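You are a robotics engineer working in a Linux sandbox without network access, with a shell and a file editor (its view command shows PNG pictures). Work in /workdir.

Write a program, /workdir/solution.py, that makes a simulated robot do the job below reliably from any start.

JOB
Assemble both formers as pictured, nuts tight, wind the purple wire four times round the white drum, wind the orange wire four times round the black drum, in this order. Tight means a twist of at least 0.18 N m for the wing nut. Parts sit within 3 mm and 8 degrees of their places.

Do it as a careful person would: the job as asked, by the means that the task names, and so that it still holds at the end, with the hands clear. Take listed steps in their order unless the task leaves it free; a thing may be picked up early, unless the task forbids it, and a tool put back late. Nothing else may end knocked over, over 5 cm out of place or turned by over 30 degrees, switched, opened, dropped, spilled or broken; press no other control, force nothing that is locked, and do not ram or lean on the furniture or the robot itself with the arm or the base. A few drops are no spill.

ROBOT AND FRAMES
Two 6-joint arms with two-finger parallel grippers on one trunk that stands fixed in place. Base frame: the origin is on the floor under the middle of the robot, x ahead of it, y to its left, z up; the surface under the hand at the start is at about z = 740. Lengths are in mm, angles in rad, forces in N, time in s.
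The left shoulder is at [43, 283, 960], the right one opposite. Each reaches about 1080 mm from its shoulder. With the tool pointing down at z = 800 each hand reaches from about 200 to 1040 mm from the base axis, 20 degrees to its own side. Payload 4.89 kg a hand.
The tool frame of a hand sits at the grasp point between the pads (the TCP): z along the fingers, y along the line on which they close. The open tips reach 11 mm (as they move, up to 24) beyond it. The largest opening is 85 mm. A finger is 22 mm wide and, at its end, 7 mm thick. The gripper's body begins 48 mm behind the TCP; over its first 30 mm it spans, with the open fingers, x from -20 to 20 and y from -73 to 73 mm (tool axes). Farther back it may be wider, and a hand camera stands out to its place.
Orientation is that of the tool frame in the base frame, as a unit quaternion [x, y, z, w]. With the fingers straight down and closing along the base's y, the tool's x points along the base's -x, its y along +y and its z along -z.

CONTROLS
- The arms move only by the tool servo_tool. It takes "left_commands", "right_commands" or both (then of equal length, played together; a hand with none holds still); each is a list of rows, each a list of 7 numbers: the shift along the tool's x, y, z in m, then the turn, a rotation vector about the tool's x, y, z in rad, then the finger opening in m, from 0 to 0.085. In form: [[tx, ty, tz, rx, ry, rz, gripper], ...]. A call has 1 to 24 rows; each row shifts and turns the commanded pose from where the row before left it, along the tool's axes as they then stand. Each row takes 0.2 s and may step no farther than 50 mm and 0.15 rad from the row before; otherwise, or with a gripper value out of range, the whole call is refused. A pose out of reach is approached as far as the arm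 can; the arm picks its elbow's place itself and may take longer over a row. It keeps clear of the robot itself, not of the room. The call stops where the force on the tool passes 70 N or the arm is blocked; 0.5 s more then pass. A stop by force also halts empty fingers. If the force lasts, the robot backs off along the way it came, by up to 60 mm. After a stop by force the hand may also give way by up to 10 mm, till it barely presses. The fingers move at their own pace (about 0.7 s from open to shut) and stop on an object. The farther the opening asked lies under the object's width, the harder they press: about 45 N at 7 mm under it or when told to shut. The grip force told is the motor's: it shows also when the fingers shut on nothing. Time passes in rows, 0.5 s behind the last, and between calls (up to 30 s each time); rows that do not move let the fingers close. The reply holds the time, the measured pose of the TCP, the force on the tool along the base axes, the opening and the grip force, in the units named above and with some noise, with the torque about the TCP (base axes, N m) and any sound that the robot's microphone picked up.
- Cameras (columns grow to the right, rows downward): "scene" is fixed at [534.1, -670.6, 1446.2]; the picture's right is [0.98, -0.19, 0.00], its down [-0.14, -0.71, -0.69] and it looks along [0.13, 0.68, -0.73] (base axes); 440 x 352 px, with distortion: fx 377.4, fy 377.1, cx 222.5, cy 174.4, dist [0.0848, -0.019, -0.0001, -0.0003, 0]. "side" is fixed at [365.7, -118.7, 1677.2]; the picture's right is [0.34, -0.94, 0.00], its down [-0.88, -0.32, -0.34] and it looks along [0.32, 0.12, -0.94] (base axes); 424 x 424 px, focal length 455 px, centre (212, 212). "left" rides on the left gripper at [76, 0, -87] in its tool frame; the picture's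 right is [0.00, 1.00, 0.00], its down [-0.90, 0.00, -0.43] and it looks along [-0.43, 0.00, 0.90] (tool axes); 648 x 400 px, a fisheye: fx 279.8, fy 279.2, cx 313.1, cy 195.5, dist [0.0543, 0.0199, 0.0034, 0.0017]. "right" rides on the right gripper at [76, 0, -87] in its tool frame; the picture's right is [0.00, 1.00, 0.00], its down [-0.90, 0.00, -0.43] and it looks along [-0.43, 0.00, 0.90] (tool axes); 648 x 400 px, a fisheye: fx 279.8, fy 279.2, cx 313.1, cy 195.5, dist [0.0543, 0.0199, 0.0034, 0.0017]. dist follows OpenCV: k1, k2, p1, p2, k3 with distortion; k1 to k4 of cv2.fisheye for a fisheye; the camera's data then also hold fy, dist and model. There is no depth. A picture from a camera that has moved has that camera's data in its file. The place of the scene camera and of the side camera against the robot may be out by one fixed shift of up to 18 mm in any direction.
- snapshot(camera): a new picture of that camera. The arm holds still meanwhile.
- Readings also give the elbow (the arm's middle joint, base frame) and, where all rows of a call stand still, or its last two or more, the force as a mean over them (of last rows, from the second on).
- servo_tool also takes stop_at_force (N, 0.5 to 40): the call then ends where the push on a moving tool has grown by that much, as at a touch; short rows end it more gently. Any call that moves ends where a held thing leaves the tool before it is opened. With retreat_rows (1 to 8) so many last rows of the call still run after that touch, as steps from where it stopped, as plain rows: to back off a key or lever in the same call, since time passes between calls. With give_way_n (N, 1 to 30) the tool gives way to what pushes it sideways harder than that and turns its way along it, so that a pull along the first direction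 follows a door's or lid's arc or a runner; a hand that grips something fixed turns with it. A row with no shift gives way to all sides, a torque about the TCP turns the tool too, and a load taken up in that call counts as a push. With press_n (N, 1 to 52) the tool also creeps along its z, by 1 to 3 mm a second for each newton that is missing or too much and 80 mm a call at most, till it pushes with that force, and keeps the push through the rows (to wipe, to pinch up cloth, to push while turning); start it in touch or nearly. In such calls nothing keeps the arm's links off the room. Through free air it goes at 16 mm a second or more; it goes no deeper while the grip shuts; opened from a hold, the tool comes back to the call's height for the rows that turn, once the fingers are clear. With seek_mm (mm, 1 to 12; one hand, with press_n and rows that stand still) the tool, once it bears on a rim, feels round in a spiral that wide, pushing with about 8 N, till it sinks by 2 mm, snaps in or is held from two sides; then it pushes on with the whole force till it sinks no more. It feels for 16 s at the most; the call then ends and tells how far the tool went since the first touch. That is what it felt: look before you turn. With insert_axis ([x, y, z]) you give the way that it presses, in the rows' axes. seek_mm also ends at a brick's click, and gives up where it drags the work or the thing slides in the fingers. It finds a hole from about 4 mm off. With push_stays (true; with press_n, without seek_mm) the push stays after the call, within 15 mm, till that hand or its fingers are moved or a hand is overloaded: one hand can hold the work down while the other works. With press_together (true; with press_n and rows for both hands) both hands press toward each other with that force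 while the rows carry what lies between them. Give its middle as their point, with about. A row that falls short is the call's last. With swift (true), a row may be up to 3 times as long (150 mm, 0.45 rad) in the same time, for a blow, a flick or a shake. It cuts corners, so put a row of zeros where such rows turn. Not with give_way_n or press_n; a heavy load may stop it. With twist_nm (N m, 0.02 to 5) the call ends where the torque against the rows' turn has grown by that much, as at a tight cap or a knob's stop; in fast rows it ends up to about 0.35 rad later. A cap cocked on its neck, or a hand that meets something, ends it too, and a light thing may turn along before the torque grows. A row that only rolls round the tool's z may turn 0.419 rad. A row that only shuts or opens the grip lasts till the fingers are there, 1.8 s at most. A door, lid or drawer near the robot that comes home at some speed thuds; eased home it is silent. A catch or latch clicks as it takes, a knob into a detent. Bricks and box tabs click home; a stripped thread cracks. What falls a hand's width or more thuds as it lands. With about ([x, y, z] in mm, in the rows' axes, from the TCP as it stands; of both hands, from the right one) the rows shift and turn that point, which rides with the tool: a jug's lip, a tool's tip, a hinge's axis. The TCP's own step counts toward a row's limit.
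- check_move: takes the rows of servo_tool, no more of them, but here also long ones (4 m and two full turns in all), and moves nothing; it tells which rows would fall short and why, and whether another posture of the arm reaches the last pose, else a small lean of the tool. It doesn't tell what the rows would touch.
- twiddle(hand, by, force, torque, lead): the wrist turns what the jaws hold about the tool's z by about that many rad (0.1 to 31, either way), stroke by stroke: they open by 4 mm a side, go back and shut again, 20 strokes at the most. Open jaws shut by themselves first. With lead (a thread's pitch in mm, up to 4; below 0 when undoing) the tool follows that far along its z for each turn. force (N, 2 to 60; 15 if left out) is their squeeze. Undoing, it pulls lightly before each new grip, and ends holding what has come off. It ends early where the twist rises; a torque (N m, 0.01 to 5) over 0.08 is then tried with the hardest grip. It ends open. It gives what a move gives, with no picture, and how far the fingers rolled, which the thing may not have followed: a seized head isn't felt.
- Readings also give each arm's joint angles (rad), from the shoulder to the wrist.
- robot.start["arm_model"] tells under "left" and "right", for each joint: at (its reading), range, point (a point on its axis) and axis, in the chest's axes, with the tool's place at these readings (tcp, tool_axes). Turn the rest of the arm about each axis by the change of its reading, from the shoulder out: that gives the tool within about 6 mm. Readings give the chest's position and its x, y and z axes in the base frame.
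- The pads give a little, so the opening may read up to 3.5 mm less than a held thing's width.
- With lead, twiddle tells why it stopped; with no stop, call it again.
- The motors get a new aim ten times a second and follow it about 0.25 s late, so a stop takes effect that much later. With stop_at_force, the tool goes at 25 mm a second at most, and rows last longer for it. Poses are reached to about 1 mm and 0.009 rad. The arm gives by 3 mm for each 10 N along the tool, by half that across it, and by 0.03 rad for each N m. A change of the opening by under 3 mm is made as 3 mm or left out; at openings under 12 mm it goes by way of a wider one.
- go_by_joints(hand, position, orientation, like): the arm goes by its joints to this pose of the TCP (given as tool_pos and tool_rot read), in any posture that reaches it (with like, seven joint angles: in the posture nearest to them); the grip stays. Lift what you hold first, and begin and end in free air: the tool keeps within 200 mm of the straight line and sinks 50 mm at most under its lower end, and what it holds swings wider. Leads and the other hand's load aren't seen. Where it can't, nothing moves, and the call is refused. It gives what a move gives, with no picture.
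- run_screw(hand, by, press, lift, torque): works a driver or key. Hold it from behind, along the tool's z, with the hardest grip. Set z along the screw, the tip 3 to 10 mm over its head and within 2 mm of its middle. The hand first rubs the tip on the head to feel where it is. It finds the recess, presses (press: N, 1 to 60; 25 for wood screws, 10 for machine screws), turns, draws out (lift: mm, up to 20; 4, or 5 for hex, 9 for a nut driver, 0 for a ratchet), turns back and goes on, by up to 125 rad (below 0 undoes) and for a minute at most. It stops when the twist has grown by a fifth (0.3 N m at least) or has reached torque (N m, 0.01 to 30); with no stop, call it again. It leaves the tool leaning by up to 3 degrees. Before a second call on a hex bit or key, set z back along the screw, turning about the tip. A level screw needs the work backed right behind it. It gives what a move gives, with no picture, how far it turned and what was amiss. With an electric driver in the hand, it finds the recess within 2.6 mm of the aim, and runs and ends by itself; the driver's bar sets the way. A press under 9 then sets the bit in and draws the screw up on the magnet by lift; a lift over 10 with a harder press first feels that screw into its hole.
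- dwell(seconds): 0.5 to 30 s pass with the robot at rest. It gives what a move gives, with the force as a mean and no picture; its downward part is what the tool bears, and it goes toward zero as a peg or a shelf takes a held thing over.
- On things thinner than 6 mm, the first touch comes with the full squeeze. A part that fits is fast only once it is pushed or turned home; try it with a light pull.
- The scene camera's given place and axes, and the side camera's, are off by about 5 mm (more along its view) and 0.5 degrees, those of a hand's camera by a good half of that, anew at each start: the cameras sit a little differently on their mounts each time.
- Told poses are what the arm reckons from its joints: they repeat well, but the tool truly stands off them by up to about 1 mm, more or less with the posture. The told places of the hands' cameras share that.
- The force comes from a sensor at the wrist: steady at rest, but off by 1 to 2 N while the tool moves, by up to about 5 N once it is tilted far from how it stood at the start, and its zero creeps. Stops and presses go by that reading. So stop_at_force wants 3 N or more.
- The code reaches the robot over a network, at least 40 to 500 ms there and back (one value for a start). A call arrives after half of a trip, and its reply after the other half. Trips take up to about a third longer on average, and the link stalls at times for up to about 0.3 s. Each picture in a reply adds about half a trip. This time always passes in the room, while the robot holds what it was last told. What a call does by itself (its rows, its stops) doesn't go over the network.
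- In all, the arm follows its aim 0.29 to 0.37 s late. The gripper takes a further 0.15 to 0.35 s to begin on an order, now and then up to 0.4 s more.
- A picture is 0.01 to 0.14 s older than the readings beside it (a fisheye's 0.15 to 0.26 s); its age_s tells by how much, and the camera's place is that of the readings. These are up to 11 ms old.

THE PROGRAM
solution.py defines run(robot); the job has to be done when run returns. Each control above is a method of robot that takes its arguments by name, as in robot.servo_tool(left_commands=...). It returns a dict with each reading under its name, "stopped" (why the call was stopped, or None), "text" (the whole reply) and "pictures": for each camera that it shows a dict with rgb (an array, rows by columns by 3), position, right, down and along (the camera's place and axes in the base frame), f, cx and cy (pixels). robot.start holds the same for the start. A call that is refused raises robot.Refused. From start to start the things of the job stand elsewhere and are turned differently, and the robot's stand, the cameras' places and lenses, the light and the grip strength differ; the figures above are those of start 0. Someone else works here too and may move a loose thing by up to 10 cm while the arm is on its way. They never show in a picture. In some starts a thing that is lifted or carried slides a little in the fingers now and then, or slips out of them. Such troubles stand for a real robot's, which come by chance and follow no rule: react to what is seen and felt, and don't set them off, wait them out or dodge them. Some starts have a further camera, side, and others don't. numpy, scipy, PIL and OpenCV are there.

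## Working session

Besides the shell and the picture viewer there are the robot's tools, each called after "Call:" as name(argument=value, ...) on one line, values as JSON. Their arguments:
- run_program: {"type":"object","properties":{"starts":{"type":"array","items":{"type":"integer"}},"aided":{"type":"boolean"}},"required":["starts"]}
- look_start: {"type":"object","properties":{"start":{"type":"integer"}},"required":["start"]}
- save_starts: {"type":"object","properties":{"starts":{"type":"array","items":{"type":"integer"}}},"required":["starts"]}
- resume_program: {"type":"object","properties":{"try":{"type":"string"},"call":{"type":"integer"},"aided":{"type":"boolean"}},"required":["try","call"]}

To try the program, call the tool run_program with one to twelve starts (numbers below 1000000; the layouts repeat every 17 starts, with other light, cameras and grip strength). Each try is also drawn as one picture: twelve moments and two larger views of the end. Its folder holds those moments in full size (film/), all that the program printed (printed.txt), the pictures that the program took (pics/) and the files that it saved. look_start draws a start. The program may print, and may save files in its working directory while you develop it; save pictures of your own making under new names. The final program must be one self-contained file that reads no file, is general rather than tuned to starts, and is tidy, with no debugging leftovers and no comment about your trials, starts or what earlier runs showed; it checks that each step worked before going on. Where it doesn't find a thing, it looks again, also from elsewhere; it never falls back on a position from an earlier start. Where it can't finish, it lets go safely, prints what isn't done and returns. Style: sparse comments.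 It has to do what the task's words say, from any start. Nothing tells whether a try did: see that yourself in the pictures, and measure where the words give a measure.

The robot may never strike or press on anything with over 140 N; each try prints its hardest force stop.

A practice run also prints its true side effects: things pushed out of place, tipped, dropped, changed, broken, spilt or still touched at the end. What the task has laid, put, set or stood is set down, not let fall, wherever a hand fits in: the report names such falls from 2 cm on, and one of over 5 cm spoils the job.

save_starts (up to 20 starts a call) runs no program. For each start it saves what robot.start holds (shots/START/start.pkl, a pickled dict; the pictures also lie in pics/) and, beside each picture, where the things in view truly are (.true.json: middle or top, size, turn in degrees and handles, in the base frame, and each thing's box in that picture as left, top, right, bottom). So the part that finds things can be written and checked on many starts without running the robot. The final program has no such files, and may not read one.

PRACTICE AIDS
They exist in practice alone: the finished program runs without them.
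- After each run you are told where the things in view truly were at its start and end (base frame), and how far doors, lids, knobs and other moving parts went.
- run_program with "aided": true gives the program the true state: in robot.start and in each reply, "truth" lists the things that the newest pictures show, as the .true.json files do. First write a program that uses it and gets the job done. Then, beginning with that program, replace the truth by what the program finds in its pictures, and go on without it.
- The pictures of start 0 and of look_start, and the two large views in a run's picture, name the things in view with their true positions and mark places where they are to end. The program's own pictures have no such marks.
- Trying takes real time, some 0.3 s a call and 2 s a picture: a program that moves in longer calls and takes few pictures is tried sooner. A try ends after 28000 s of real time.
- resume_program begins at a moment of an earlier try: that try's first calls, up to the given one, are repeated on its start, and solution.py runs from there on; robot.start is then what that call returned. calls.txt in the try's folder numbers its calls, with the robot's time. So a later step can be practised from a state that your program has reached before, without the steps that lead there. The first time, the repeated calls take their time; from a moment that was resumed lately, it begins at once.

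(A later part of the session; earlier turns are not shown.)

```bash
cd /workdir && cat src/vision.py
```

```text
def polygon(corners, z, sign, spacing=1.5, margin=1.0, closed=True):
    """Edge points of an anticlockwise outline: x, y, z, outward normal, and +1 where the inside is brighter."""
    corners, rows = np.array(corners, float), []
    for a, b in list(zip(corners, np.roll(corners, -1, 0)))[:None if closed else -1]:
        length = np.linalg.norm(b - a)
        way = (b - a) / length
        for s in np.linspace(margin, length - margin, max(2, int(length / spacing))):
            rows.append([*(a + s * way), z, way[1], -way[0], 0, sign])
    return np.array(rows)


def box(x, y, half_x, half_y):
    return [(x - half_x, y - half_y), (x + half_x, y - half_y), (x + half_x, y + half_y), (x - half_x, y + half_y)]


def circle(x, y, radius, z, sign, spacing=1.5):
    angles = np.linspace(0, 2 * PI, 4 * int(np.ceil(PI * radius / 2 / spacing)), endpoint=False)
    return np.array([[x + radius * c, y + radius * s, z, c, s, 0, sign] for c, s in zip(np.cos(angles), np.sin(angles))])


def repeated(edges, times):
    turns = [about_z(2 * PI * k / times).T for k in range(times)]
    return np.vstack([np.hstack([edges[:, :3] @ t, edges[:, 3:6] @ t, edges[:, 6:]]) for t in turns])


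def axes_of(pose):
    """A pose is a position, a yaw, and tilts about the part's own x and y."""
    return about_z(pose[3]) @ Rotation.from_rotvec([pose[4], pose[5], 0]).as_matrix()


def placed(edges, pose):
    axes = axes_of(pose)
    return np.hstack([pose[:3] + edges[:, :3] @ axes.T, edges[:, 3:6] @ axes.T, edges[:, 6:]])


def cast(points, eye, level):
    return eye[:2] + (points[:, :2] - eye[:2]) * (eye[2] - level) / (eye[2] - points[:, 2:])


def faces(view, edges):
    """Which edges have their wall turned to the camera."""
    return ((view.place - edges[:, :3]) * edges[:, 3:6]).sum(1) > 0


def plan(centre, half, step, z):
    """A level grid of points whose rows run along x and whose columns run along y."""
    x, y = (c + step * np.arange(-int(h / step), int(h / step) + 1) for c, h in zip(centre, half))
    return np.dstack([*np.meshgrid(x, y, indexing='ij'), np.full((len(x), len(y)), float(z))])


def slopes(views, channel, grid, floor):
    """Direction fields of the edges on a plan, and its mean brightness, over the views that show each cell."""
    total, weight = np.zeros((5,) + grid.shape[:2], np.float32), np.full(grid.shape[:2], 1e-3, np.float32)
    for view in views:
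        values, seen = view.sample(grid, channel(view))
        u, v = np.gradient(cv2.GaussianBlur(values, (0, 0), 0.8))
        size = np.hypot(u, v) + floor
        u, v = u / size, v / size
        way = view.place - grid
        trust = cv2.erode(seen.astype(np.float32), np.ones((5, 5))) * (300 * way[..., 2] / (way**2).sum(2))**2
        total += trust * np.array([u, v, u * u - v * v, 2 * u * v, values])
        weight += trust
    return total / weight


def match(fields, edges, step, yaws):
    """At each cell of a plan: how well the edges agree with the fields, and at which yaw."""
    n = int(np.hypot(edges[:, 0], edges[:, 1]).max() / step) + 2
    best, turn = np.full(fields[0].shape, -1.0), np.zeros(fields[0].shape)
    for yaw in yaws:
        x, y, _, nx, ny, _, sign = placed(edges, np.array([0, 0, 0, yaw, 0, 0])).T
        cells = (np.round(x / step).astype(int) + n, np.round(y / step).astype(int) + n)
        either, score = sign == 0, 0
        for field, weight in zip(fields, (-sign * nx, -sign * ny, either * (nx * nx - ny * ny), either * 2 * nx * ny)):
            if weight.any():
                kernel = np.zeros((2 * n + 1, 2 * n + 1), np.float32)
                np.add.at(kernel, cells, weight / len(edges))
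                score = score + cv2.filter2D(field, -1, kernel, borderType=cv2.BORDER_CONSTANT)
        turn[score > best] = yaw
        best = np.maximum(best, score)
    return best, turn


def find_edges(view, image, edges, reach):
    """For each edge point: whether a step in brightness lies near it, its pixel, and the picture's direction across it."""
    points, normals, signs = edges[:, :3], edges[:, 3:6], edges[:, 6:]
    pixels = view.project(points)
    along = view.project(points + 0.1 * np.cross(UP, normals)) - pixels
    across = along[:, ::-1] * [1, -1] / np.linalg.norm(along, axis=1, keepdims=True)
    scale = ((view.project(points + 0.1 * normals) - pixels) * across).sum(1) / 0.1
    across *= np.sign(scale)[:, None]
    reach = np.maximum(reach * np.abs(scale), 1.2)
    offsets = 0.5 * np.arange(-int(2 * reach.max()) - 2, int(2 * reach.max()) + 3)
    line = (pixels[:, None] + offsets[:, None] * across[:, None]).astype(np.float32)
    profile = cv2.remap(image, line, None, cv2.INTER_CUBIC)
    slope = ndimage.gaussian_filter1d(profile, 1.6, axis=1, order=1, mode='nearest')
    slope = np.where(signs == 0, np.abs(slope), -signs * slope)
    near = np.abs(offsets) <= reach[:, None]
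    k, rows = np.argmax(np.where(near, slope, -np.inf), 1), np.arange(len(edges))
    a, b, c = slope[rows, k - 1], slope[rows, k], slope[rows, k + 1]
    seen = ((cv2.remap(view.clear, line, None, cv2.INTER_NEAREST) > 0) | ~near).all(1)
    good = seen & (b >= a) & (b > c) & (b > 0.4 + 0.01 * profile[rows, k])
    shift = offsets[k] + 0.25 * (a - c) / np.where(good, a - 2 * b + c, 1)
    return good, pixels + shift[:, None] * across, across, seen


def fit(views, channel, outline, pose, spread, reaches, camera=None):
    """Fits a pose, and on request the camera's error, to the edges of outline(view, pose) in the views.

    Gives the pose, the share of the visible edge that was confirmed, and the camera's error."""
    start = np.concatenate([pose, [0.0], np.zeros(6) if camera is None else camera])
    prior = np.concatenate([pose, np.zeros(7)])
    spread = np.concatenate([spread, [0.5], np.zeros(6) if camera is None else CAMERA_SPREAD])
    free, state = spread > 0, start.copy()

    def misfit(values):
        state[free] = values
        errors = []
        for view, edges, pixels, across in found:
            if camera is not None:
                view.correct(state[7:])
            miss = ((view.project(placed(edges, state)[:, :3]) - pixels) * across).sum(1)
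            errors.append((miss + state[6] * edges[:, 6]) / 0.4)
        errors = np.concatenate(errors)
        return np.concatenate([errors / (1 + errors**2 / softness**2)**0.375, 2 * (values - prior[free]) / spread[free]])

    for reach in reaches:
        found, visible, softness = [], 0, 1 + reach
        for view in views:
            edges = outline(view, state[:6])
            good, pixels, across, seen = find_edges(view, channel(view), placed(edges, state), reach)
            found.append((view, edges[good], pixels[good], across[good]))
            visible += seen.sum()
        errors = misfit(least_squares(misfit, state[free], x_scale=spread[free], max_nfev=12).x)[:-free.sum()]
    return state[:6], (np.abs(errors) < 1.6).sum() / max(visible, 0.4 * len(edges)), state[7:]


CAMERA_SPREAD = np.array([3.0, 3.0, 3.0, 0.006, 0.006, 0.006])
POST_OFFSET, PLATE_HALF, FLANGE_RADIUS = 110.0, (58.4, 175.7), 49.3
PLATE_RIM = polygon(box(0, 0, *PLATE_HALF), 7.1, -1, 5.0, 4.0)
FLANGES = np.vstack([circle(0, s * POST_OFFSET, FLANGE_RADIUS, 13.8, 1, 3.0) for s in (-1, 1)])
MARKS = np.vstack([circle(0, -POST_OFFSET, 26.85, 14.3, -1, 2.0)]
                  + [polygon(box(-40.1, s * 29.75, 8.1, 22.15), 8.2, 1, 2.0, 2.0) for s in (-1, 1)])


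def plate_outline(view, pose):
    rim = PLATE_RIM.copy()
    rim[faces(view, placed(rim, pose)), 2] = 0.9
    return np.vstack([rim, FLANGES[~faces(view, placed(FLANGES, pose))], MARKS])


def find_plate(views, table):
    """The rough pose of the plate, with the large former on its +y side, or None."""
    grid = plan((750, 0), (380, 520), 3.0, table + PLATE_TOP)
    fields = slopes(views, lambda view: np.log((view.rgb[..., 0] + 8) / (view.rgb[..., 1] + 8)), grid, 0.02)
    score, turn = match(fields, np.vstack([PLATE_RIM, FLANGES]), 3.0, rad(np.arange(-90, 90, 3)))
    cell = np.unravel_index(score.argmax(), score.shape)
    pose = np.array([*grid[cell][:2], table, turn[cell], 0, 0])
    discs = [slopes(views, grey, placed(circle(0, s * POST_OFFSET, 20, FLANGE_TOP, 0), pose)[:, :3].reshape(4, -1, 3), 1)[4].mean()
             for s in (1, -1)]
    pose[3] += PI * (discs[0] < discs[1])
    return pose if score[cell] > 0.3 else None


def grey(view):
    return view.tone.mean(2)


def shade(view, channel=grey):
    return np.log(channel(view).clip(0) + 10)


def red(view):
    return view.tone[..., 0].copy()


def yellow(view):
    return 60 + 0.5 * (view.tone[..., 0] + view.tone[..., 1]) - view.tone[..., 2]


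def drum_edges(radius, sign, slot_half):
    rim = circle(0, 0, radius, 45, sign)
    slot = polygon([(radius - 1, slot_half[1]), (12.1, slot_half[0]), (12.1, -slot_half[0]), (radius - 1, -slot_half[1])],
                   45, sign, 1.2, closed=False)
    slots = repeated(slot * [1, 1, 1, 1, 1, 1, -1], 4)
    return np.vstack([rim[np.abs(rim[:, :2]).min(1) > 4.5], slots, polygon(box(0, 0, 6.4, 6.4), 45, -1, 0.8, 1.2)])


def lying_drum_edges(radius, sign, view, pose):
    """The outline of a drum on its side, cast from the camera on the level of its axis. A white one's ends are dull."""
    eye, rims = (view.place - pose[:3]) @ axes_of(pose), []
    for end in (1, -1):
        angles = np.arctan2(eye[1], eye[2] - radius) + end * np.linspace(-1.45, 1.45, 15)
        if sign < 0 and end * eye[0] > 22.5:
            angles = angles[::-1] + PI
        rims += [(22.5 * end, radius * np.sin(angle), radius * (1 + np.cos(angle))) for angle in angles]
    return polygon(cast(np.array(rims), eye, radius), radius, sign, 2.0, 1.0)


def nut_pieces(pitch, roll):
    """The corners of the hub and the wings of a nut that has fallen towards +x, with the wings' tips at x = 0."""
    profile = ((8.6, -4.5), (13.3, 3.7), (20, 3.7), (20, -3.5), (13, -12.5), (9, -14.8))
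    wing = np.array([(x, y, z) for y, z in profile for x in (-1.65, 1.65)])
    hub = np.vstack([circle(0, 0, 9, z, 0, 2.4)[:, :3] for z in (-16, -5)])
    pieces = [Rotation.from_euler('zy', [roll, pitch]).apply(piece) for piece in (hub, wing, wing * [1, -1, 1])]
    return [piece - np.vstack(pieces)[:, 2].min() * UP for piece in pieces]


def lying_nut_edges(pieces, view, pose):
    eye, outlines = (view.place - pose[:3]) @ axes_of(pose), []
    for piece in pieces:
        hull = cv2.convexHull(cast(piece, eye, 8.0).astype(np.float32))[:, 0]
        sides = hull - np.roll(hull, 1, 0)
        ends = np.cumsum(np.linalg.norm(sides, axis=1))
        s = np.arange(0.5, ends[-1], 1.2)
        i = np.searchsorted(ends, s)
        way = sides[i] / np.linalg.norm(sides[i], axis=1, keepdims=True)
        edges = np.column_stack([hull[i] - (ends[i] - s)[:, None] * way, 0 * s + 8, way[:, 1], -way[:, 0], 0 * s, 0 * s])
        if outlines:
            edges = edges[((edges[:, None, :2] - outlines[0][:, :2]) * outlines[0][:, 3:5]).sum(2).max(1) > 0.8]
        outlines.append(edges)
    return np.vstack(outlines)


@dataclass(eq=False)
class Kind:
    """A kind of part. Heights count from its foot, and tones limit its face's brightness, the table's being 100.

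    A hand may take it turned by the turns (in steps of 15 degrees), tilted along its x and heeled along its y.
    Taken by its ends, it has these: their middle's x, their distance, and the height for the finger tips."""
    name: str
    height: float
    face: float
    period: float
    edges: object
    channel: object
    tones: tuple
    cell: float
    discs: list
    width: float
    opening: float
    grip_height: float
    turns: tuple
    tilts: np.ndarray
    heels: tuple = (0.0,)
    ends: tuple = None
    seat: float = 0.0
    upright: 'Kind' = None

    @property
    def sort(self):
        return self.upright or self


RING = circle(0, 0, 9.15, 11, 1, 1.0)
NUT_EDGES = np.vstack([circle(0, 0, 3.8, 11, -1, 0.7), RING[np.abs(RING[:, 1]) > 3.5],
                       repeated(polygon(box(16.3, 0, 3.3, 1.65), 20, 1, 1.0, 0.7), 2)])
STAR_EDGES = np.vstack([repeated(polygon([(16, 0), (34.6, 23.3), (23.3, 34.6), (0, 16)], 9, 1, closed=False), 4),
                        polygon(box(0, 0, 6.4, 6.4), 9, -1, 0.8, 1.2)])
STEPS, HEELS = np.linspace(-1, 1, 9), (-0.35, -0.18, 0.0, 0.18, 0.35)
ANY, SQUARE = tuple(range(24)), (0, 6, 12, 18)
WHITE = Kind('white drum', 45, 45, PI / 2, drum_edges(27.0, 1, (2.45, 2.95)), grey, (100, 400), 1.5, [(0, 0, 27)],
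             width=53.5, opening=72, grip_height=43, turns=ANY, tilts=0.6 * STEPS, seat=14)
BLACK = Kind('black drum', 45, 45, PI / 2, drum_edges(20.9, 0, (3.1, 3.2)), grey, (0, 85), 1.5, [(0, 0, 21)],
             width=41.5, opening=60, grip_height=44, turns=ANY, tilts=0.6 * STEPS, seat=14)
STAR = Kind('star', 9, 9, PI / 2, STAR_EDGES, yellow, (100, 400), 2.0, [(0, 0, 21)] + [(*xy, 13) for xy in box(0, 0, 22, 22)],
            width=48.5, opening=68, grip_height=22.3, turns=SQUARE, tilts=0.22 * STEPS, seat=59)
NUT = Kind('nut', 20, 11, PI, NUT_EDGES, grey, (40, 400), 1.0, [(0, 0, 9.5), (-14, 0, 6), (14, 0, 6)],
           width=18, opening=32, grip_height=27, turns=SQUARE, tilts=0.45 * STEPS, ends=(0, 40, 11.5), seat=68)
LYING_WHITE = Kind('toppled white drum', 54, 45, PI, partial(lying_drum_edges, 27, 1), grey, (115, 400), 3.0, [(0, 0, 35)],
                   width=53.5, opening=72, grip_height=40, turns=SQUARE, tilts=0.6 * STEPS[4:], heels=HEELS,
                   ends=(0, 45, 19), upright=WHITE)
LYING_BLACK = Kind('toppled black drum', 42, 30, PI, partial(lying_drum_edges, 21, -1), grey, (0, 75), 3.0, [(0, 0, 31)],
                   width=41.5, opening=60, grip_height=36, turns=SQUARE, tilts=0.6 * STEPS[4:], heels=HEELS,
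                   ends=(0, 45, 14), upright=BLACK)
LYING_NUTS = tuple(Kind('toppled nut', 18, 8, 2 * PI, partial(lying_nut_edges, nut_pieces(pitch, roll)), grey, (0, 400), 2.0,
                        [(-10, 0, 10), (-3, -13, 8), (-3, 13, 8)], width=38.5, opening=52, grip_height=0,
                        turns=(6, 11, 12, 13, 18), tilts=0.3 * STEPS[4:], ends=(-8, 15, 4), upright=NUT)
                   for pitch, roll in ((PI / 2, 0.38), (PI / 2, -0.38), (2.25, 0)))
STANDING, LYING = (WHITE, BLACK, STAR, NUT), (LYING_WHITE, LYING_BLACK, *LYING_NUTS)


def refine(views, kind, pose, reaches=(3.0, 1.5, 1.0), spread=(5, 5, 0, 0.15, 0, 0)):
    """The fitted pose of a part, and the share of its edges that the views confirm."""
    outline = kind.edges if kind.upright else lambda view, _: kind.edges
    return fit(views, kind.channel, outline, pose, np.array(spread, float), reaches)[:2]


def showing(views, point):
    return [view for view in views if view.sample(point[None, None])[1].all()]


def wing_yaw(views, pose):
    """The direction in which a nut's wing tips outshine what lies beside them."""
    yaws = np.arange(0, PI, rad(2))
    spots = np.array([(s * x, y, 20.0) for y in (0, -3.6, 3.6) for s in (-1, 1) for x in (14.5, 16.5, 18.5)])
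    grid = np.array([pose[:3] + spots @ about_z(yaw).T for yaw in yaws])
    contrast = 0 * yaws
    for view in views:
        values, seen = view.sample(grid, grey(view))
        values = np.log(values.clip(0) + 10).reshape(-1, 3, 2, 3).mean(3)
        contrast += ((values[:, 0] - values[:, 1:].max(1)) * seen.reshape(-1, 3, 2, 3)[:, 0].all(2)).mean(1)
    return yaws[contrast.argmax()]


def peaks(score, least, apart, most):
    cells = np.argwhere((score > least) & (score == ndimage.maximum_filter(score, apart)))
    return sorted(map(tuple, cells), key=lambda cell: -score[cell])[:most]


def find_parts(views, kind, grid, least, check_tone=True, tilted=False):
    """The merits and poses of the places on a plan at which at least that share of a part's edges is confirmed."""
    if kind.upright:
        return (find_lying_nuts if kind.upright is NUT else find_lying_drums)(views, kind, grid)
    fields = slopes(views, partial(shade, channel=kind.channel), grid + kind.face * UP, 0.025 * kind.cell)
    if kind is NUT:
        score, turn = match(fields, np.vstack([circle(0, 0, 3.8, 0, -1, 0.7), RING]), kind.cell, [0.0])
    else:
        score, turn = match(fields, kind.edges, kind.cell, np.arange(0, kind.period, rad(6)))
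    if check_tone:
        ring = np.hypot(*np.meshgrid(*[np.arange(-12, 13) * kind.cell] * 2)) - (6.5 if kind is NUT else 11)
        ring = (np.abs(ring) < 1.5).astype(np.float32)
        tone = np.exp(cv2.filter2D(fields[4], -1, ring / ring.sum())) - 10
        score *= (kind.tones[0] < tone) & (tone < kind.tones[1])
    found = []
    for cell in peaks(score, 0.16 if tilted else 0.24, int(30 / kind.cell), 10 if tilted else 7):
        pose = np.array([*grid[cell], turn[cell], 0, 0])
        near = showing(views, pose[:3] + kind.face * UP)
        if not near:
            continue
        if kind is NUT:
            pose[3] = wing_yaw(near, pose)
        pose, share = refine(near, kind, pose)
        if tilted and len(near) > 2:
            other, its_share = refine(near, kind, pose, (5, 4, 3, 1.5, 1), (6, 6, 8, 0.15, 0.25, 0.25))
            if its_share > max(share + 0.1, 0.52):
                pose, share = other, its_share
        if share >= least:
            found.append((share * score[cell], pose))
    return found


def find_lying_drums(views, kind, grid):
    tone = cv2.blur(slopes(views, grey, grid + kind.face * UP, 1.0)[4], (11, 11))
    contrast = np.abs(tone - cv2.blur(tone, (31, 31))) * (kind.tones[0] < tone) * (tone < kind.tones[1])
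    found = []
    for cell in peaks(contrast, 8, 11, 10):
        near = showing(views, grid[cell] + kind.face * UP)
        for yaw in np.arange(6) * PI / 6 if near else ():
            pose, share = refine(near, kind, np.array([*grid[cell], yaw, 0, 0]), (10, 6, 3, 2), (15, 15, 5, 0.5, 0, 0.15))
            if share > 0.5:
                found.append((0.6 * share, pose))
    return found


def corners(views, grid):
    """How much most views show, round each cell of a plan, of edges that run in more than one direction."""
    maps = []
    for view in views:
        values, seen = view.sample(grid, shade(view))
        u, v = np.gradient(cv2.GaussianBlur(values, (0, 0), 0.8))
        a, b, c = (cv2.GaussianBlur(p * q / (np.hypot(u, v) + 0.06)**2, (0, 0), 4) for p, q in ((u, u), (v, v), (u, v)))
        maps.append(np.ma.array(a + b - np.hypot(a - b, 2 * c), mask=ndimage.maximum_filter(~seen, 13)))
    return np.ma.median(np.ma.stack(maps), 0).filled(0)


def find_lying_nuts(views, kind, grid):
    found = []
    for cell in peaks(corners(views, grid + kind.face * UP), 0.15, 15, 14):
        centre = grid[cell] + kind.face * UP
        near = sorted(showing(views, centre), key=lambda view: np.linalg.norm(view.place - centre))[:6]
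        patch = plan(centre, (42, 42), 1.0, centre[2])
        fields, options = [slopes([view], shade, patch, 0.012) for view in near], []
        for yaw in np.arange(24) * PI / 12 if near else ():
            pose = np.array([*grid[cell], yaw, 0, 0])
            score = np.mean([match(field, kind.edges(view, pose), 1.0, [yaw])[0] for view, field in zip(near, fields)], 0)
            score = score[24:-24, 24:-24]
            pose[:2] = patch[24:, 24:][np.unravel_index(score.argmax(), score.shape)][:2]
            options.append((score.max(), pose))
        for score, pose in sorted(options, key=lambda option: -option[0])[:2]:
            pose, share = refine(near, kind, pose, (2, 1.5, 1), (3, 3, 2, 0.15, 0, 0))
            if share > 0.56:
                found.append((share * score, pose))
    return found


def find_leaflet(views, plate):
    """The x of the leaflet's foot, which is far off if there is none."""
    grid = plan(plate[:2] + [270, 0], (190, 480), 3.0, plate[2])
    edge = cv2.blur(slopes(views, grey, grid, 3.0)[0], (80, 1)).max(1)
    return grid[edge > max(0.5, 0.8 * edge.max()), 0, 0].min(initial=2000.0) - 5


def wire_ridges(view, colour, grid):
    """How strongly each cell of a plan shows a thin line of that colour, and which cells are in view."""
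    values, seen = view.sample(grid, np.log(view.tone + 10) @ np.array(colour, np.float32))
    ground = cv2.morphologyEx(cv2.GaussianBlur(values, (0, 0), 1.5), cv2.MORPH_OPEN, np.ones((11, 11)))
    return cv2.GaussianBlur(values - ground, (0, 0), 1.0) * seen, seen


def wire_ends(view, colour, grid):
    """The wire's middle line from each end that is in view, as points 2 mm apart."""
    ridges, seen = wire_ridges(view, colour, grid)
    inside = ndimage.binary_erosion(seen, iterations=8)
    labels = ndimage.label(ridges > 0.07, np.ones((3, 3)))[0]
    lines = []
    for label in np.flatnonzero(np.bincount(labels.ravel())[1:] > 150) + 1:
        cells = (labels == label) & (ridges > 0.35 * np.percentile(ridges[labels == label], 90))
        points, weights = grid[cells], ridges[cells]
        tree = cKDTree(points)
        links = tree.sparse_distance_matrix(tree, 3.0).tocsr()
        way = dijkstra(links, indices=weights.argmax())
        for _ in range(2):
            end = np.where(np.isfinite(way), way, -1).argmax()
            way = dijkstra(links, indices=end)
            linked = np.isfinite(way)
            bins = (way[linked] / 2).astype(int)
            if bins.max() > 35 and linked.sum() < 18 * bins.max() and inside[cells][end]:
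                mass = np.bincount(bins, weights[linked])
                line = np.array([np.bincount(bins, (weights * c)[linked]) for c in points.T]).T[mass > 0]
                lines.append(line / mass[mass > 0, None])
    return lines


def shows_wire(view, colour, start, end):
    """Whether a thin line of that colour runs near the straight line between two points."""
    tint = cv2.GaussianBlur(np.log(view.tone + 10) @ np.array(colour, np.float32), (0, 0), 0.8)
    ridges = cv2.morphologyEx(tint, cv2.MORPH_TOPHAT, np.ones((15, 15))) * view.clear
    values, seen = view.sample(np.linspace(start, end, 20)[None], cv2.dilate(ridges, np.ones((25, 25))))
    return (values[seen] > 0.2).sum() > max(0.7 * seen.sum(), 4)


PURPLE, ORANGE = (0.4, -1.0, 0.6), (1.0, -0.35, -0.65)
```

```bash
cd /workdir && sed -n 1,420p src/job.py
```

```text
def hand_points(opening):
    """Points on the fingers, the gripper's body and its camera, in the tool frame."""
    g, tip = opening / 2, tip_reach(opening)
    depths = np.concatenate([np.arange(0, 48, 6.0), np.arange(48, 220, 10.0)])
    half_x = np.interp(depths, [0, 30, 38, 90, 130], [11, 11, 20, 22, 40])
    half_y = np.interp(depths, [0, 19, 36, 44, 60, 85, 130], [g + 7.5, g + 14, g + 18, g + 32, g + 38, 74, 45])
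    points = [(x, s * y, tip - d) for d, hx, hy in zip(depths, half_x, half_y) for x in (-hx, 0, hx) for s in (-1, 1)
              for y in ((g, hy) if d < 65 else (0, hy / 2, hy))]
    points += [(x, y, z) for x, z in ((40, -70), (70, -68), (98, -80), (98, -115)) for y in (-25, 0, 25)]
    return np.array(points, float)


@dataclass(eq=False)
class Part:
    kind: Kind
    pose: np.ndarray

    def outline(self):
        rims = [circle(x, y, radius, z, 0, 8.0) for x, y, radius in self.kind.discs for z in (0, self.kind.height)]
        return placed(np.vstack(rims), self.pose)[:, :3]


@dataclass(eq=False)
class Former:
    """end is +1 or -1: the end of the plate at which its post stands."""
    name: str
    end: float
    drum: Kind
    wire: str
    colour: tuple
    mounted: list


@dataclass(eq=False)
class Grasp:
    arm: Arm
    hover: np.ndarray
    pos: np.ndarray
    yaw: float
    lean: np.ndarray
    opening: float
    width: float
    by_ends: bool
    direct: bool


class Hold:
    """How a part sits in a hand."""

    def __init__(self, arm, kind, pose):
        self.arm, self.kind = arm, kind
        self.offset, self.turn = (arm.pos - pose[:3]) @ axes_of(pose), axes_of(pose).T @ arm.rot

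    def pose(self):
        axes = self.arm.rot @ self.turn.T
        yaw = np.arctan2(axes[1, 0] - axes[0, 1], axes[0, 0] + axes[1, 1])
        tilt = Rotation.from_matrix(about_z(-yaw) @ axes).as_rotvec()
        return np.array([*(self.arm.pos - axes @ self.offset), yaw, *tilt[:2]])

    def tool(self, foot, yaw):
        """The tool's position, yaw and lean with the part upright at that place."""
        pos = foot + about_z(yaw) @ self.offset
        return (pos, *self.arm.split(pos, about_z(yaw) @ self.turn))


class Bench:
    """What is known of the things on the table, and the ways to learn it."""

    def __init__(self, robot):
        self.arms = [Arm(robot, 'left'), Arm(robot, 'right')]
        self.formers = [Former('large', 1, WHITE, 'purple', PURPLE, []), Former('small', -1, BLACK, 'orange', ORANGE, [])]
        self.plates, self.parts, self.misses = {}, [], []
        self.table, self.leaflet = 740.0, 2000.0

    @property
    def floor(self):
        return self.table + TRAVEL

    @property
    def plate(self):
        return self.plates[self.arms[0]]

    def post(self, former, plate=None):
        plate = self.plate if plate is None else plate
        return plate[:3] + former.end * POST_OFFSET * heading(plate[3] + PI / 2)

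    def hands(self, former):
        """The arm on the former's side, and the other."""
        return self.arms[::1 if self.post(former)[1] > self.plate[1] else -1]

    def ground(self, points):
        x, y = np.moveaxis(np.abs((points - self.plate[:3]) @ about_z(self.plate[3]))[..., :2], -1, 0)
        level = np.where((x < PLATE_HALF[0]) & (y < PLATE_HALF[1]), PLATE_TOP, 0.0)
        return self.table + np.where(np.hypot(x, y - POST_OFFSET) < FLANGE_RADIUS, FLANGE_TOP, level)

    def clearance(self, points, but=None, plate=True):
        """The least distance from points to the things on the table."""
        discs = []
        for former in self.formers:
            heights = [(FLANGE_RADIUS, FLANGE_TOP), (9, STUD_TOP)]
            heights += [(43 if kind is STAR else 27, kind.seat + kind.height) for kind in former.mounted]
            discs += [(*self.post(former)[:2], radius, self.table + top) for radius, top in heights]
        for part in self.parts:
            if part is not but:
                discs += [(*(part.pose[:3] + about_z(part.pose[3]) @ (x, y, 0))[:2], radius, part.pose[2] + part.kind.height)
                          for x, y, radius in part.kind.discs]
        discs = np.array(discs)
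        beside = np.linalg.norm(points[:, None, :2] - discs[:, :2], axis=2) - discs[:, 2]
        least = np.maximum(beside, points[:, 2:] - discs[:, 3]).min()
        if plate:
            local = (points - self.plate[:3]) @ about_z(self.plate[3])
            least = min(least, (np.abs(local) - [*PLATE_HALF, PLATE_TOP]).max(1).min())
        return min(least, (self.leaflet + 0.5 * (points[:, 2] - self.table) - points[:, 0]).min())

    def room(self, pos, yaw, lean, opening, **options):
        return self.clearance(pos + hand_points(opening) @ attitude(yaw, lean).T, **options)

    def park(self, arm):
        home = np.array([430.0, 430.0 * arm.side, self.table + 280])
        if np.linalg.norm(arm.pos - home) > 10:
            arm.travel(home, 0.0, (0, 0), self.floor)

    def bring(self, arm, pos, yaw, lean, opening=None):
        """Takes a hand to a pose over the things, with the other out of its way."""
        self.park(self.arms[arm is self.arms[0]])
        arm.travel(pos, yaw, lean, self.floor, opening)

    def looks(self, arm, aims):
        """Pictures for those aims (target, distance, yaw, lean) that the arm can take."""
        views = []
        for target, *rest in aims:
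            pose = arm.viewpoint(at(target, self.table), *rest)
            if pose is not None:
                self.bring(arm, *pose, 85.0)
                views.append(arm.look())
        return views

    def wide_aims(self, arm):
        middle = self.plates[arm][:2]
        return [(middle + (x, y * arm.side), 360, 0.0) for x, y in ((130, 140), (-80, 110))]

    def calibrate(self, arm):
        """Finds the plate, and from several views of it how the hand's camera sits on its mount."""
        views, plate = [], None
        for x, y in ((680, 80), (800, 250), (560, 200), (800, -50)):
            views += self.looks(arm, [((x, y * arm.side), 430, 0.0)])
            plate = find_plate(views, self.table)
            if plate is not None:
                break
        else:
            raise Trouble('the plate was not found')
        self.plates[arm] = plate
        near = plate[:2] + (0, 75 * arm.side)
        pan = arm.pan(near)
        aims = [(near, distance, pan + turn, tilt * heading(pan + turn)[:2])
                for turn, tilt, distance in ((0, 0, 240), (-1.9, -0.3, 270), (-0.6, 0.4, 240), (1.0, -0.3, 270), (2.4, 0.2, 240))]
        views += self.looks(arm, self.wide_aims(arm) + aims)
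        plate, share, error = fit(views, red, plate_outline, plate, np.array([20, 20, 3, 0.1, 0, 0]), (9, 5, 3, 1.5, 1), np.zeros(6))
        if share < 0.5:
            raise Trouble('the plate was not seen well enough')
        colours, seen = views[0].sample(plan(plate, (150, 330), 5.0, plate[2]))
        self.plates[arm], arm.camera_error, arm.table_colour = plate, error, np.median(colours[seen], 0)
        for view in views:
            view.correct(error)
            view.balance(arm.table_colour)
        return views

    def survey(self):
        views = [view for arm in self.arms for view in self.calibrate(arm)]
        self.table = np.mean([plate[2] for plate in self.plates.values()])
        self.leaflet = find_leaflet(views, self.plate)
        self.parts = self.scan(views, self.plate[:2] + (30, 0), (260, 480), 0.45)

    def search(self):
        """Takes stock of the loose parts anew, from more places."""
        views = []
        for arm in sorted(self.arms, key=lambda arm: arm.pos[2]):
            middle = self.plates[arm][:2]
            views += self.looks(arm, self.wide_aims(arm) + [(middle + (x, 300 * arm.side), 360, 0.0) for x in (-80, 130)]
                                + [(middle, 300, arm.pan(middle))])
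        near, far = self.plate[0] - 260, min(self.leaflet, self.plate[0] + 290)
        self.parts = self.scan(views, ((near + far) / 2, self.plate[1]), ((far - near) / 2, 560), 0.42, fallen=True)

    def scan(self, views, centre, half, least, fallen=False):
        """The loose parts that the views show; with fallen, also those that lie tilted, toppled or on a star."""
        parts = []
        for sort in STANDING:
            missing = sum(sort in (former.drum, STAR, NUT) and sort not in former.mounted for former in self.formers)
            found = []
            for kind in STANDING + LYING * fallen:
                if kind.sort is sort and len(self.apart([item for item in found if item[0] > 0.3], parts)) < missing:
                    grids = [plan(centre, half, kind.cell, self.table)]
                    grids[0][..., 2] = self.ground(grids[0])
                    if fallen and sort is NUT:
                        grids += [plan(self.post(former), (65, 65), kind.cell, self.table + NUT.seat)
                                  for former in self.formers if former.mounted[-1:] == [STAR]]
                    for merit, pose in (item for grid in grids for item in find_parts(views, kind, grid, least, tilted=fallen)):
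                        misses = sum(np.linalg.norm(pose[:2] - place) < 12 for place in self.misses * fallen)
                        found.append((merit * 0.7**misses, Part(kind, pose)))
            parts += self.apart(found, parts)[:missing]
        return parts

    def apart(self, found, others):
        """Of parts with their merits, the best first, those that share their place with no post and no other part."""
        parts = []
        for _, part in sorted(found, key=lambda item: -item[0]):
            places = [self.post(former) for former in self.formers] + [other.pose[:3] for other in others + parts]
            if min(np.linalg.norm((part.pose[:3] - place)[:2]) for place in places) > 15:
                parts.append(part)
        return parts

    def look_closely(self, arm, part):
        """Updates the part and its neighbours from one picture; False if the part is not in it."""
        view = arm.look()
        fresh, stale = self.scan([view], part.pose, (135, 135), 0.62), list(self.parts)
        if part.kind.upright or part.pose[2] > self.ground(part.pose[:3]) + 1.5 or part.pose[4:].any():
            pose, share = refine([view], part.kind, part.pose, (4, 2.5, 1.5))
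            if share > 0.4:
                part.pose = pose
                return True
        pairs = [(np.linalg.norm((new.pose - old.pose)[:2]), new, old) for new in fresh for old in stale if new.kind is old.kind]
        for distance, new, old in sorted(pairs, key=lambda pair: pair[0]):
            if distance < 130 and new in fresh and old in stale:
                old.pose = new.pose
                fresh.remove(new)
                stale.remove(old)
        self.parts += fresh
        return part not in stale


class Assembly:
    """Puts the parts on the posts."""

    def __init__(self, bench):
        self.bench, self.hold, self.load, self.tried = bench, None, None, []

    def grasps(self, part, former, arms):
        """The ways to take a part, with their costs. A direct grasp also serves to mount it."""
        bench, kind = self.bench, part.kind
        foot, axes = part.pose[:3], axes_of(part.pose)
        askew = np.hypot(*part.pose[4:]) > 0.04
        for arm, k, tilt, heel in product(arms, kind.turns, kind.tilts, kind.heels):
            by_ends = kind.ends is not None and k % 12 == 6
            x, width, rise = kind.ends if by_ends else (0, kind.width, kind.grip_height - tip_reach(kind.width))
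            rise = max(rise, 1.0 + 2 * askew + 11 * np.sin(abs(tilt)))
            rot = axes @ about_z(k * PI / 12) @ attitude(0.0, (tilt, heel))
            pos = foot + axes @ (x, 0, rise) - tip_reach(width) * rot[:, 2]
            yaw, lean = arm.split(pos, rot)
            hover = arm.near(at(pos, bench.floor), yaw, lean)
            if by_ends and heel or not (arm.reaches(hover, yaw, lean) and arm.reaches(pos + 25 * UP, yaw, lean)):
                continue
            post = bench.post(former)
            direct = (tilt == 0 and k % 6 == 0 and not (by_ends or askew or kind.upright)
                      and arm.reaches(at(post, bench.floor + 15), arm.pan(post)))
            cost = 0.3 * abs(yaw - arm.pan(foot)) + (1.5 * (arm is not bench.hands(former)[0]) if direct else 3)
            if kind.upright:
                cost += 6 * by_ends + 2 * (k % 6 > 0) + 10 * abs(heel) + 4 * abs(tilt - 0.01 * kind.grip_height)
            else:
                cost += 10 * abs(tilt)
            cost += sum(3 for old in self.tried if np.linalg.norm(old.pos - pos) < 6 and abs(old.yaw - yaw) < 0.2)
            for opening, extra in ((width + kind.opening - kind.width, 0.0), (width + 7, 0.7)):
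                room = min(bench.room(p, yaw, lean, opening, but=part, plate=foot[2] < bench.table + 7)
                           for p in (pos, (pos + 25 * UP + hover) / 2))
                if room > 0.8:
                    yield cost + extra - min(room, 5), Grasp(arm, hover, pos, yaw, lean, opening, width, by_ends, direct)

    def best_grasp(self, part, former, arms):
        options = list(self.grasps(part, former, arms))
        if not options:
            self.bench.parts.remove(part)
            raise Trouble('no hand can take the %s' % part.kind.name)
        return min(options, key=lambda option: option[0])[1]

    def choose(self, kind, former):
        bench = self.bench
        if not any(part.kind.sort is kind for part in bench.parts):
            bench.search()
        parts = [part for part in bench.parts if part.kind.sort is kind]
        if not parts:
            raise Trouble('no %s was found' % kind.name)
        side = bench.hands(former)[0].side
        parts.sort(key=lambda part: -side * part.pose[1] - 500 * (part.pose[2] > bench.table + 4))
        return next((part for part in parts if any(self.grasps(part, former, bench.arms))), parts[0])

    def take(self, part, former):
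        bench = self.bench
        bench.misses.append(part.pose[:2])
        for _ in range(4):
            grasp, before = self.best_grasp(part, former, bench.arms), part.pose
            arm = grasp.arm
            bench.bring(arm, grasp.hover, grasp.yaw, grasp.lean, 85.0)
            if not bench.look_closely(arm, part):
                bench.parts.remove(part)
                raise Trouble('the %s is not where it was' % part.kind.name)
            if np.linalg.norm((part.pose - before)[:2]) < 8:
                break
        grasp = self.best_grasp(part, former, [arm])
        self.tried.append(grasp)
        arm.move(grasp.hover, grasp.yaw, grasp.lean, grasp.opening, within=1.5)
        way = [(pos, grasp.yaw, grasp.lean) for pos in (grasp.pos + 25 * UP, grasp.pos)]
        if not arm.follow(way, 6.0, stop_at_force=5):
            raise Trouble('the fingers met something on their way to the %s' % part.kind.name)
        if np.linalg.norm(arm.pos - grasp.pos) > 1.2:
            arm.move(grasp.pos, grasp.yaw, grasp.lean, within=1.0)
        if part.kind.upright is NUT and not grasp.by_ends:
            arm.lower(grasp.pos[2] - 6, force=3.0, step=1.0)
        arm.grip(grasp.width - SQUEEZE)
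        if abs(arm.gap - grasp.width) > 3.5:
            arm.grip(grasp.opening)
            raise Trouble('the %s was not gripped well' % part.kind.name)
        bench.parts.remove(part)
        self.tried, bench.misses = [], []
        self.hold, self.load = Hold(arm, part.kind, part.pose), (part.outline() - arm.pos) @ arm.rot
        if part.kind.upright and not grasp.by_ends:
            # Set down on its rim, well over half way up, it falls upright.
            pose = np.array([*part.pose[:3], grasp.yaw + PI, 0, 1.0 + 0.5 * grasp.lean @ heading(grasp.yaw)[:2]])
            pose[:3] += (16 if part.kind.upright is NUT else 22.5) * heading(grasp.yaw) - part.kind.height / 2 * axes_of(pose)[:, 0]
            self.hold = Hold(arm, part.kind.upright, pose)
        return grasp

    def carry(self, pos, yaw, lean):
        """Carries the held part to a pose, no higher than the things on the table require."""
        bench, arm = self.bench, self.hold.arm
        body = np.vstack([hand_points(arm.gap), self.load])
        loose = bench.table + 10 + max([20] + [part.kind.height for part in bench.parts])
        steps = int(max(np.linalg.norm(pos - arm.pos) / 30, abs(yaw - arm.yaw) / 0.27)) + 2
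        way = list(zip(*(np.linspace(a, b, steps) for a, b in zip((arm.pos, arm.yaw, arm.lean), (pos, yaw, lean)))))
        heights = []
        for point, *bearing in way:
            points = at(point, 0) + body @ attitude(*bearing).T
            levels = np.arange(loose - points[:, 2].min(), bench.floor, 6.0)
            heights.append(next((z for z in levels if bench.clearance(points + z * UP) > 12), bench.floor))
        heights = ndimage.maximum_filter1d(heights, 3).clip([arm.pos[2]] + [0] * (steps - 2) + [pos[2]])
        way = [(arm.near(at(point, z), *bearing), *bearing) for (point, *bearing), z in zip(way, heights)]
        if not arm.follow(way, 32.0):
            raise Trouble('the %s hand was stopped: %s' % (arm.name, arm.stopped))
        arm.move(pos, yaw, lean)

    def look_in_hand(self):
        """Measures how the part sits in the fingers, and gives the picture."""
        arm, kind = self.hold.arm, self.hold.kind
        view, expected = arm.look(), self.hold.pose()
        found = find_parts([view], kind, plan(expected, (60, 60), kind.cell, expected[2]), 0.0, check_tone=False)
        starts = [expected] + [np.array([*pose[:3], expected[3] + wrap(pose[3] - expected[3], kind.period), *expected[4:]])
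                               for _, pose in sorted(found, key=lambda item: -item[0])[:1]]
        fits = [refine([view], kind, pose, (3, 2, 1, 0.7), (4, 4, 4, 0.1, 0.15, 0.15)) for pose in starts]
        pose, share = max(fits, key=lambda item: item[1])
        if abs(pose[2] - expected[2]) < 1.5 and np.hypot(*(pose - expected)[4:]) < 0.04:
            pose[[2, 4, 5]] = expected[[2, 4, 5]]
            pose = refine([view], kind, pose, (1.5, 0.7))[0]
        if share > 0.4:
            self.hold = Hold(arm, kind, pose)
        return view

    def best_stand(self, feet, yaws, opening, prefer=0.0):
        """Of the places and yaws given, the handiest for the held part: its foot and its yaw."""
        bench, hold, options = self.bench, self.hold, []
        arm = hold.arm
        for rank, foot in enumerate(feet):
            for part_yaw in yaws:
                pos, yaw, lean = hold.tool(foot, part_yaw)
                if arm.reaches(pos, yaw, lean) and arm.reaches(at(pos, bench.floor), yaw, lean):
                    room = bench.room(pos, yaw, lean, opening, plate=False)
                    options.append((-min(room, 6) + abs(yaw - arm.pan(pos) - prefer) + 0.2 * rank, foot, part_yaw))
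        if not options:
            raise Trouble('the %s hand cannot bring the %s there' % (arm.name, hold.kind.name))
        return min(options, key=lambda option: option[0])[1:]

    def let_go(self, opening):
        arm, self.hold = self.hold.arm, None
        arm.grip(opening)
        arm.rise(self.bench.floor)

    def set_down(self, taker):
        """Stands the held part on the free middle of the plate, within the taker's reach."""
        bench, arm, kind = self.bench, self.hold.arm, self.hold.kind
        plate, opening = bench.plates[arm], min(arm.gap + 14, 85.0)
        spots = [(0, 0), (-14, 8), (-20, 16), (-30, 16), (-100, 0), (-100, 60), (-100, -60), (-140, 0), (110, 0), (110, 90)]
        feet = [plate[:3] + (x, y * taker.side, 0) for x, y in spots]
        feet = [at(foot, bench.ground(foot)) for foot in feet]
        size = max(np.hypot(x, y) + radius for x, y, radius in kind.discs)
        rim = circle(0, 0, size, 2, 0, 8.0)[:, :3]
        feet = [foot for foot in feet if taker.reaches(at(foot, bench.floor + 10), taker.pan(foot))
                and bench.clearance(foot + rim, plate=foot[2] < bench.table + 4) > 2]
        foot, yaw = self.best_stand(feet, plate[3] + np.arange(12) * PI / 6, opening)
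        pos, *bearing = self.hold.tool(foot, yaw)
        self.carry(pos + 22 * UP, *bearing)
        if arm.lower(pos[2] + 8, step=4.0):
            arm.lower(pos[2] - 12, force=3.0, step=2.0)
        bench.parts.append(Part(kind, np.array([*foot, yaw, 0, 0])))
        self.let_go(opening)

    def over_post(self, former, yaw):
        """Centres the held part just over the stud, and gives the post's place as this hand sees it."""
        bench, arm = self.bench, self.hold.arm
        plate = bench.plates[arm]
        above = (STUD_TOP + 8) * UP
        self.carry(*self.hold.tool(bench.post(former, plate) + above, yaw))
        view = self.look_in_hand()
        seen, share, _ = fit([view], red, plate_outline, plate, np.array([2, 2, 0, 0.002, 0, 0]), (2.5, 1.5, 1))
        post = bench.post(former, seen if share > 0.4 and np.linalg.norm(seen - plate) < 3 else plate)
        arm.move(*self.hold.tool(post + above, yaw), within=0.9)
        return post

    def slide_on(self, z):
        """Lowers the held part until its foot is at z, feeling for the hole where it bears on the post."""
        arm = self.hold.arm
        goal = z + arm.pos[2] - self.hold.pose()[2]
        for _ in range(3):
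            arm.lower(goal - 4, step=4.0)
            if arm.pos[2] < goal + 2.5:
                return True
            bearing = arm.pos[2]
            arm.play(arm.still(3), press_n=10, seek_mm=3, insert_axis=list(-UP @ arm.rot))
            if arm.pos[2] > bearing - 4:
                break
        return arm.pos[2] < goal + 6.5
```

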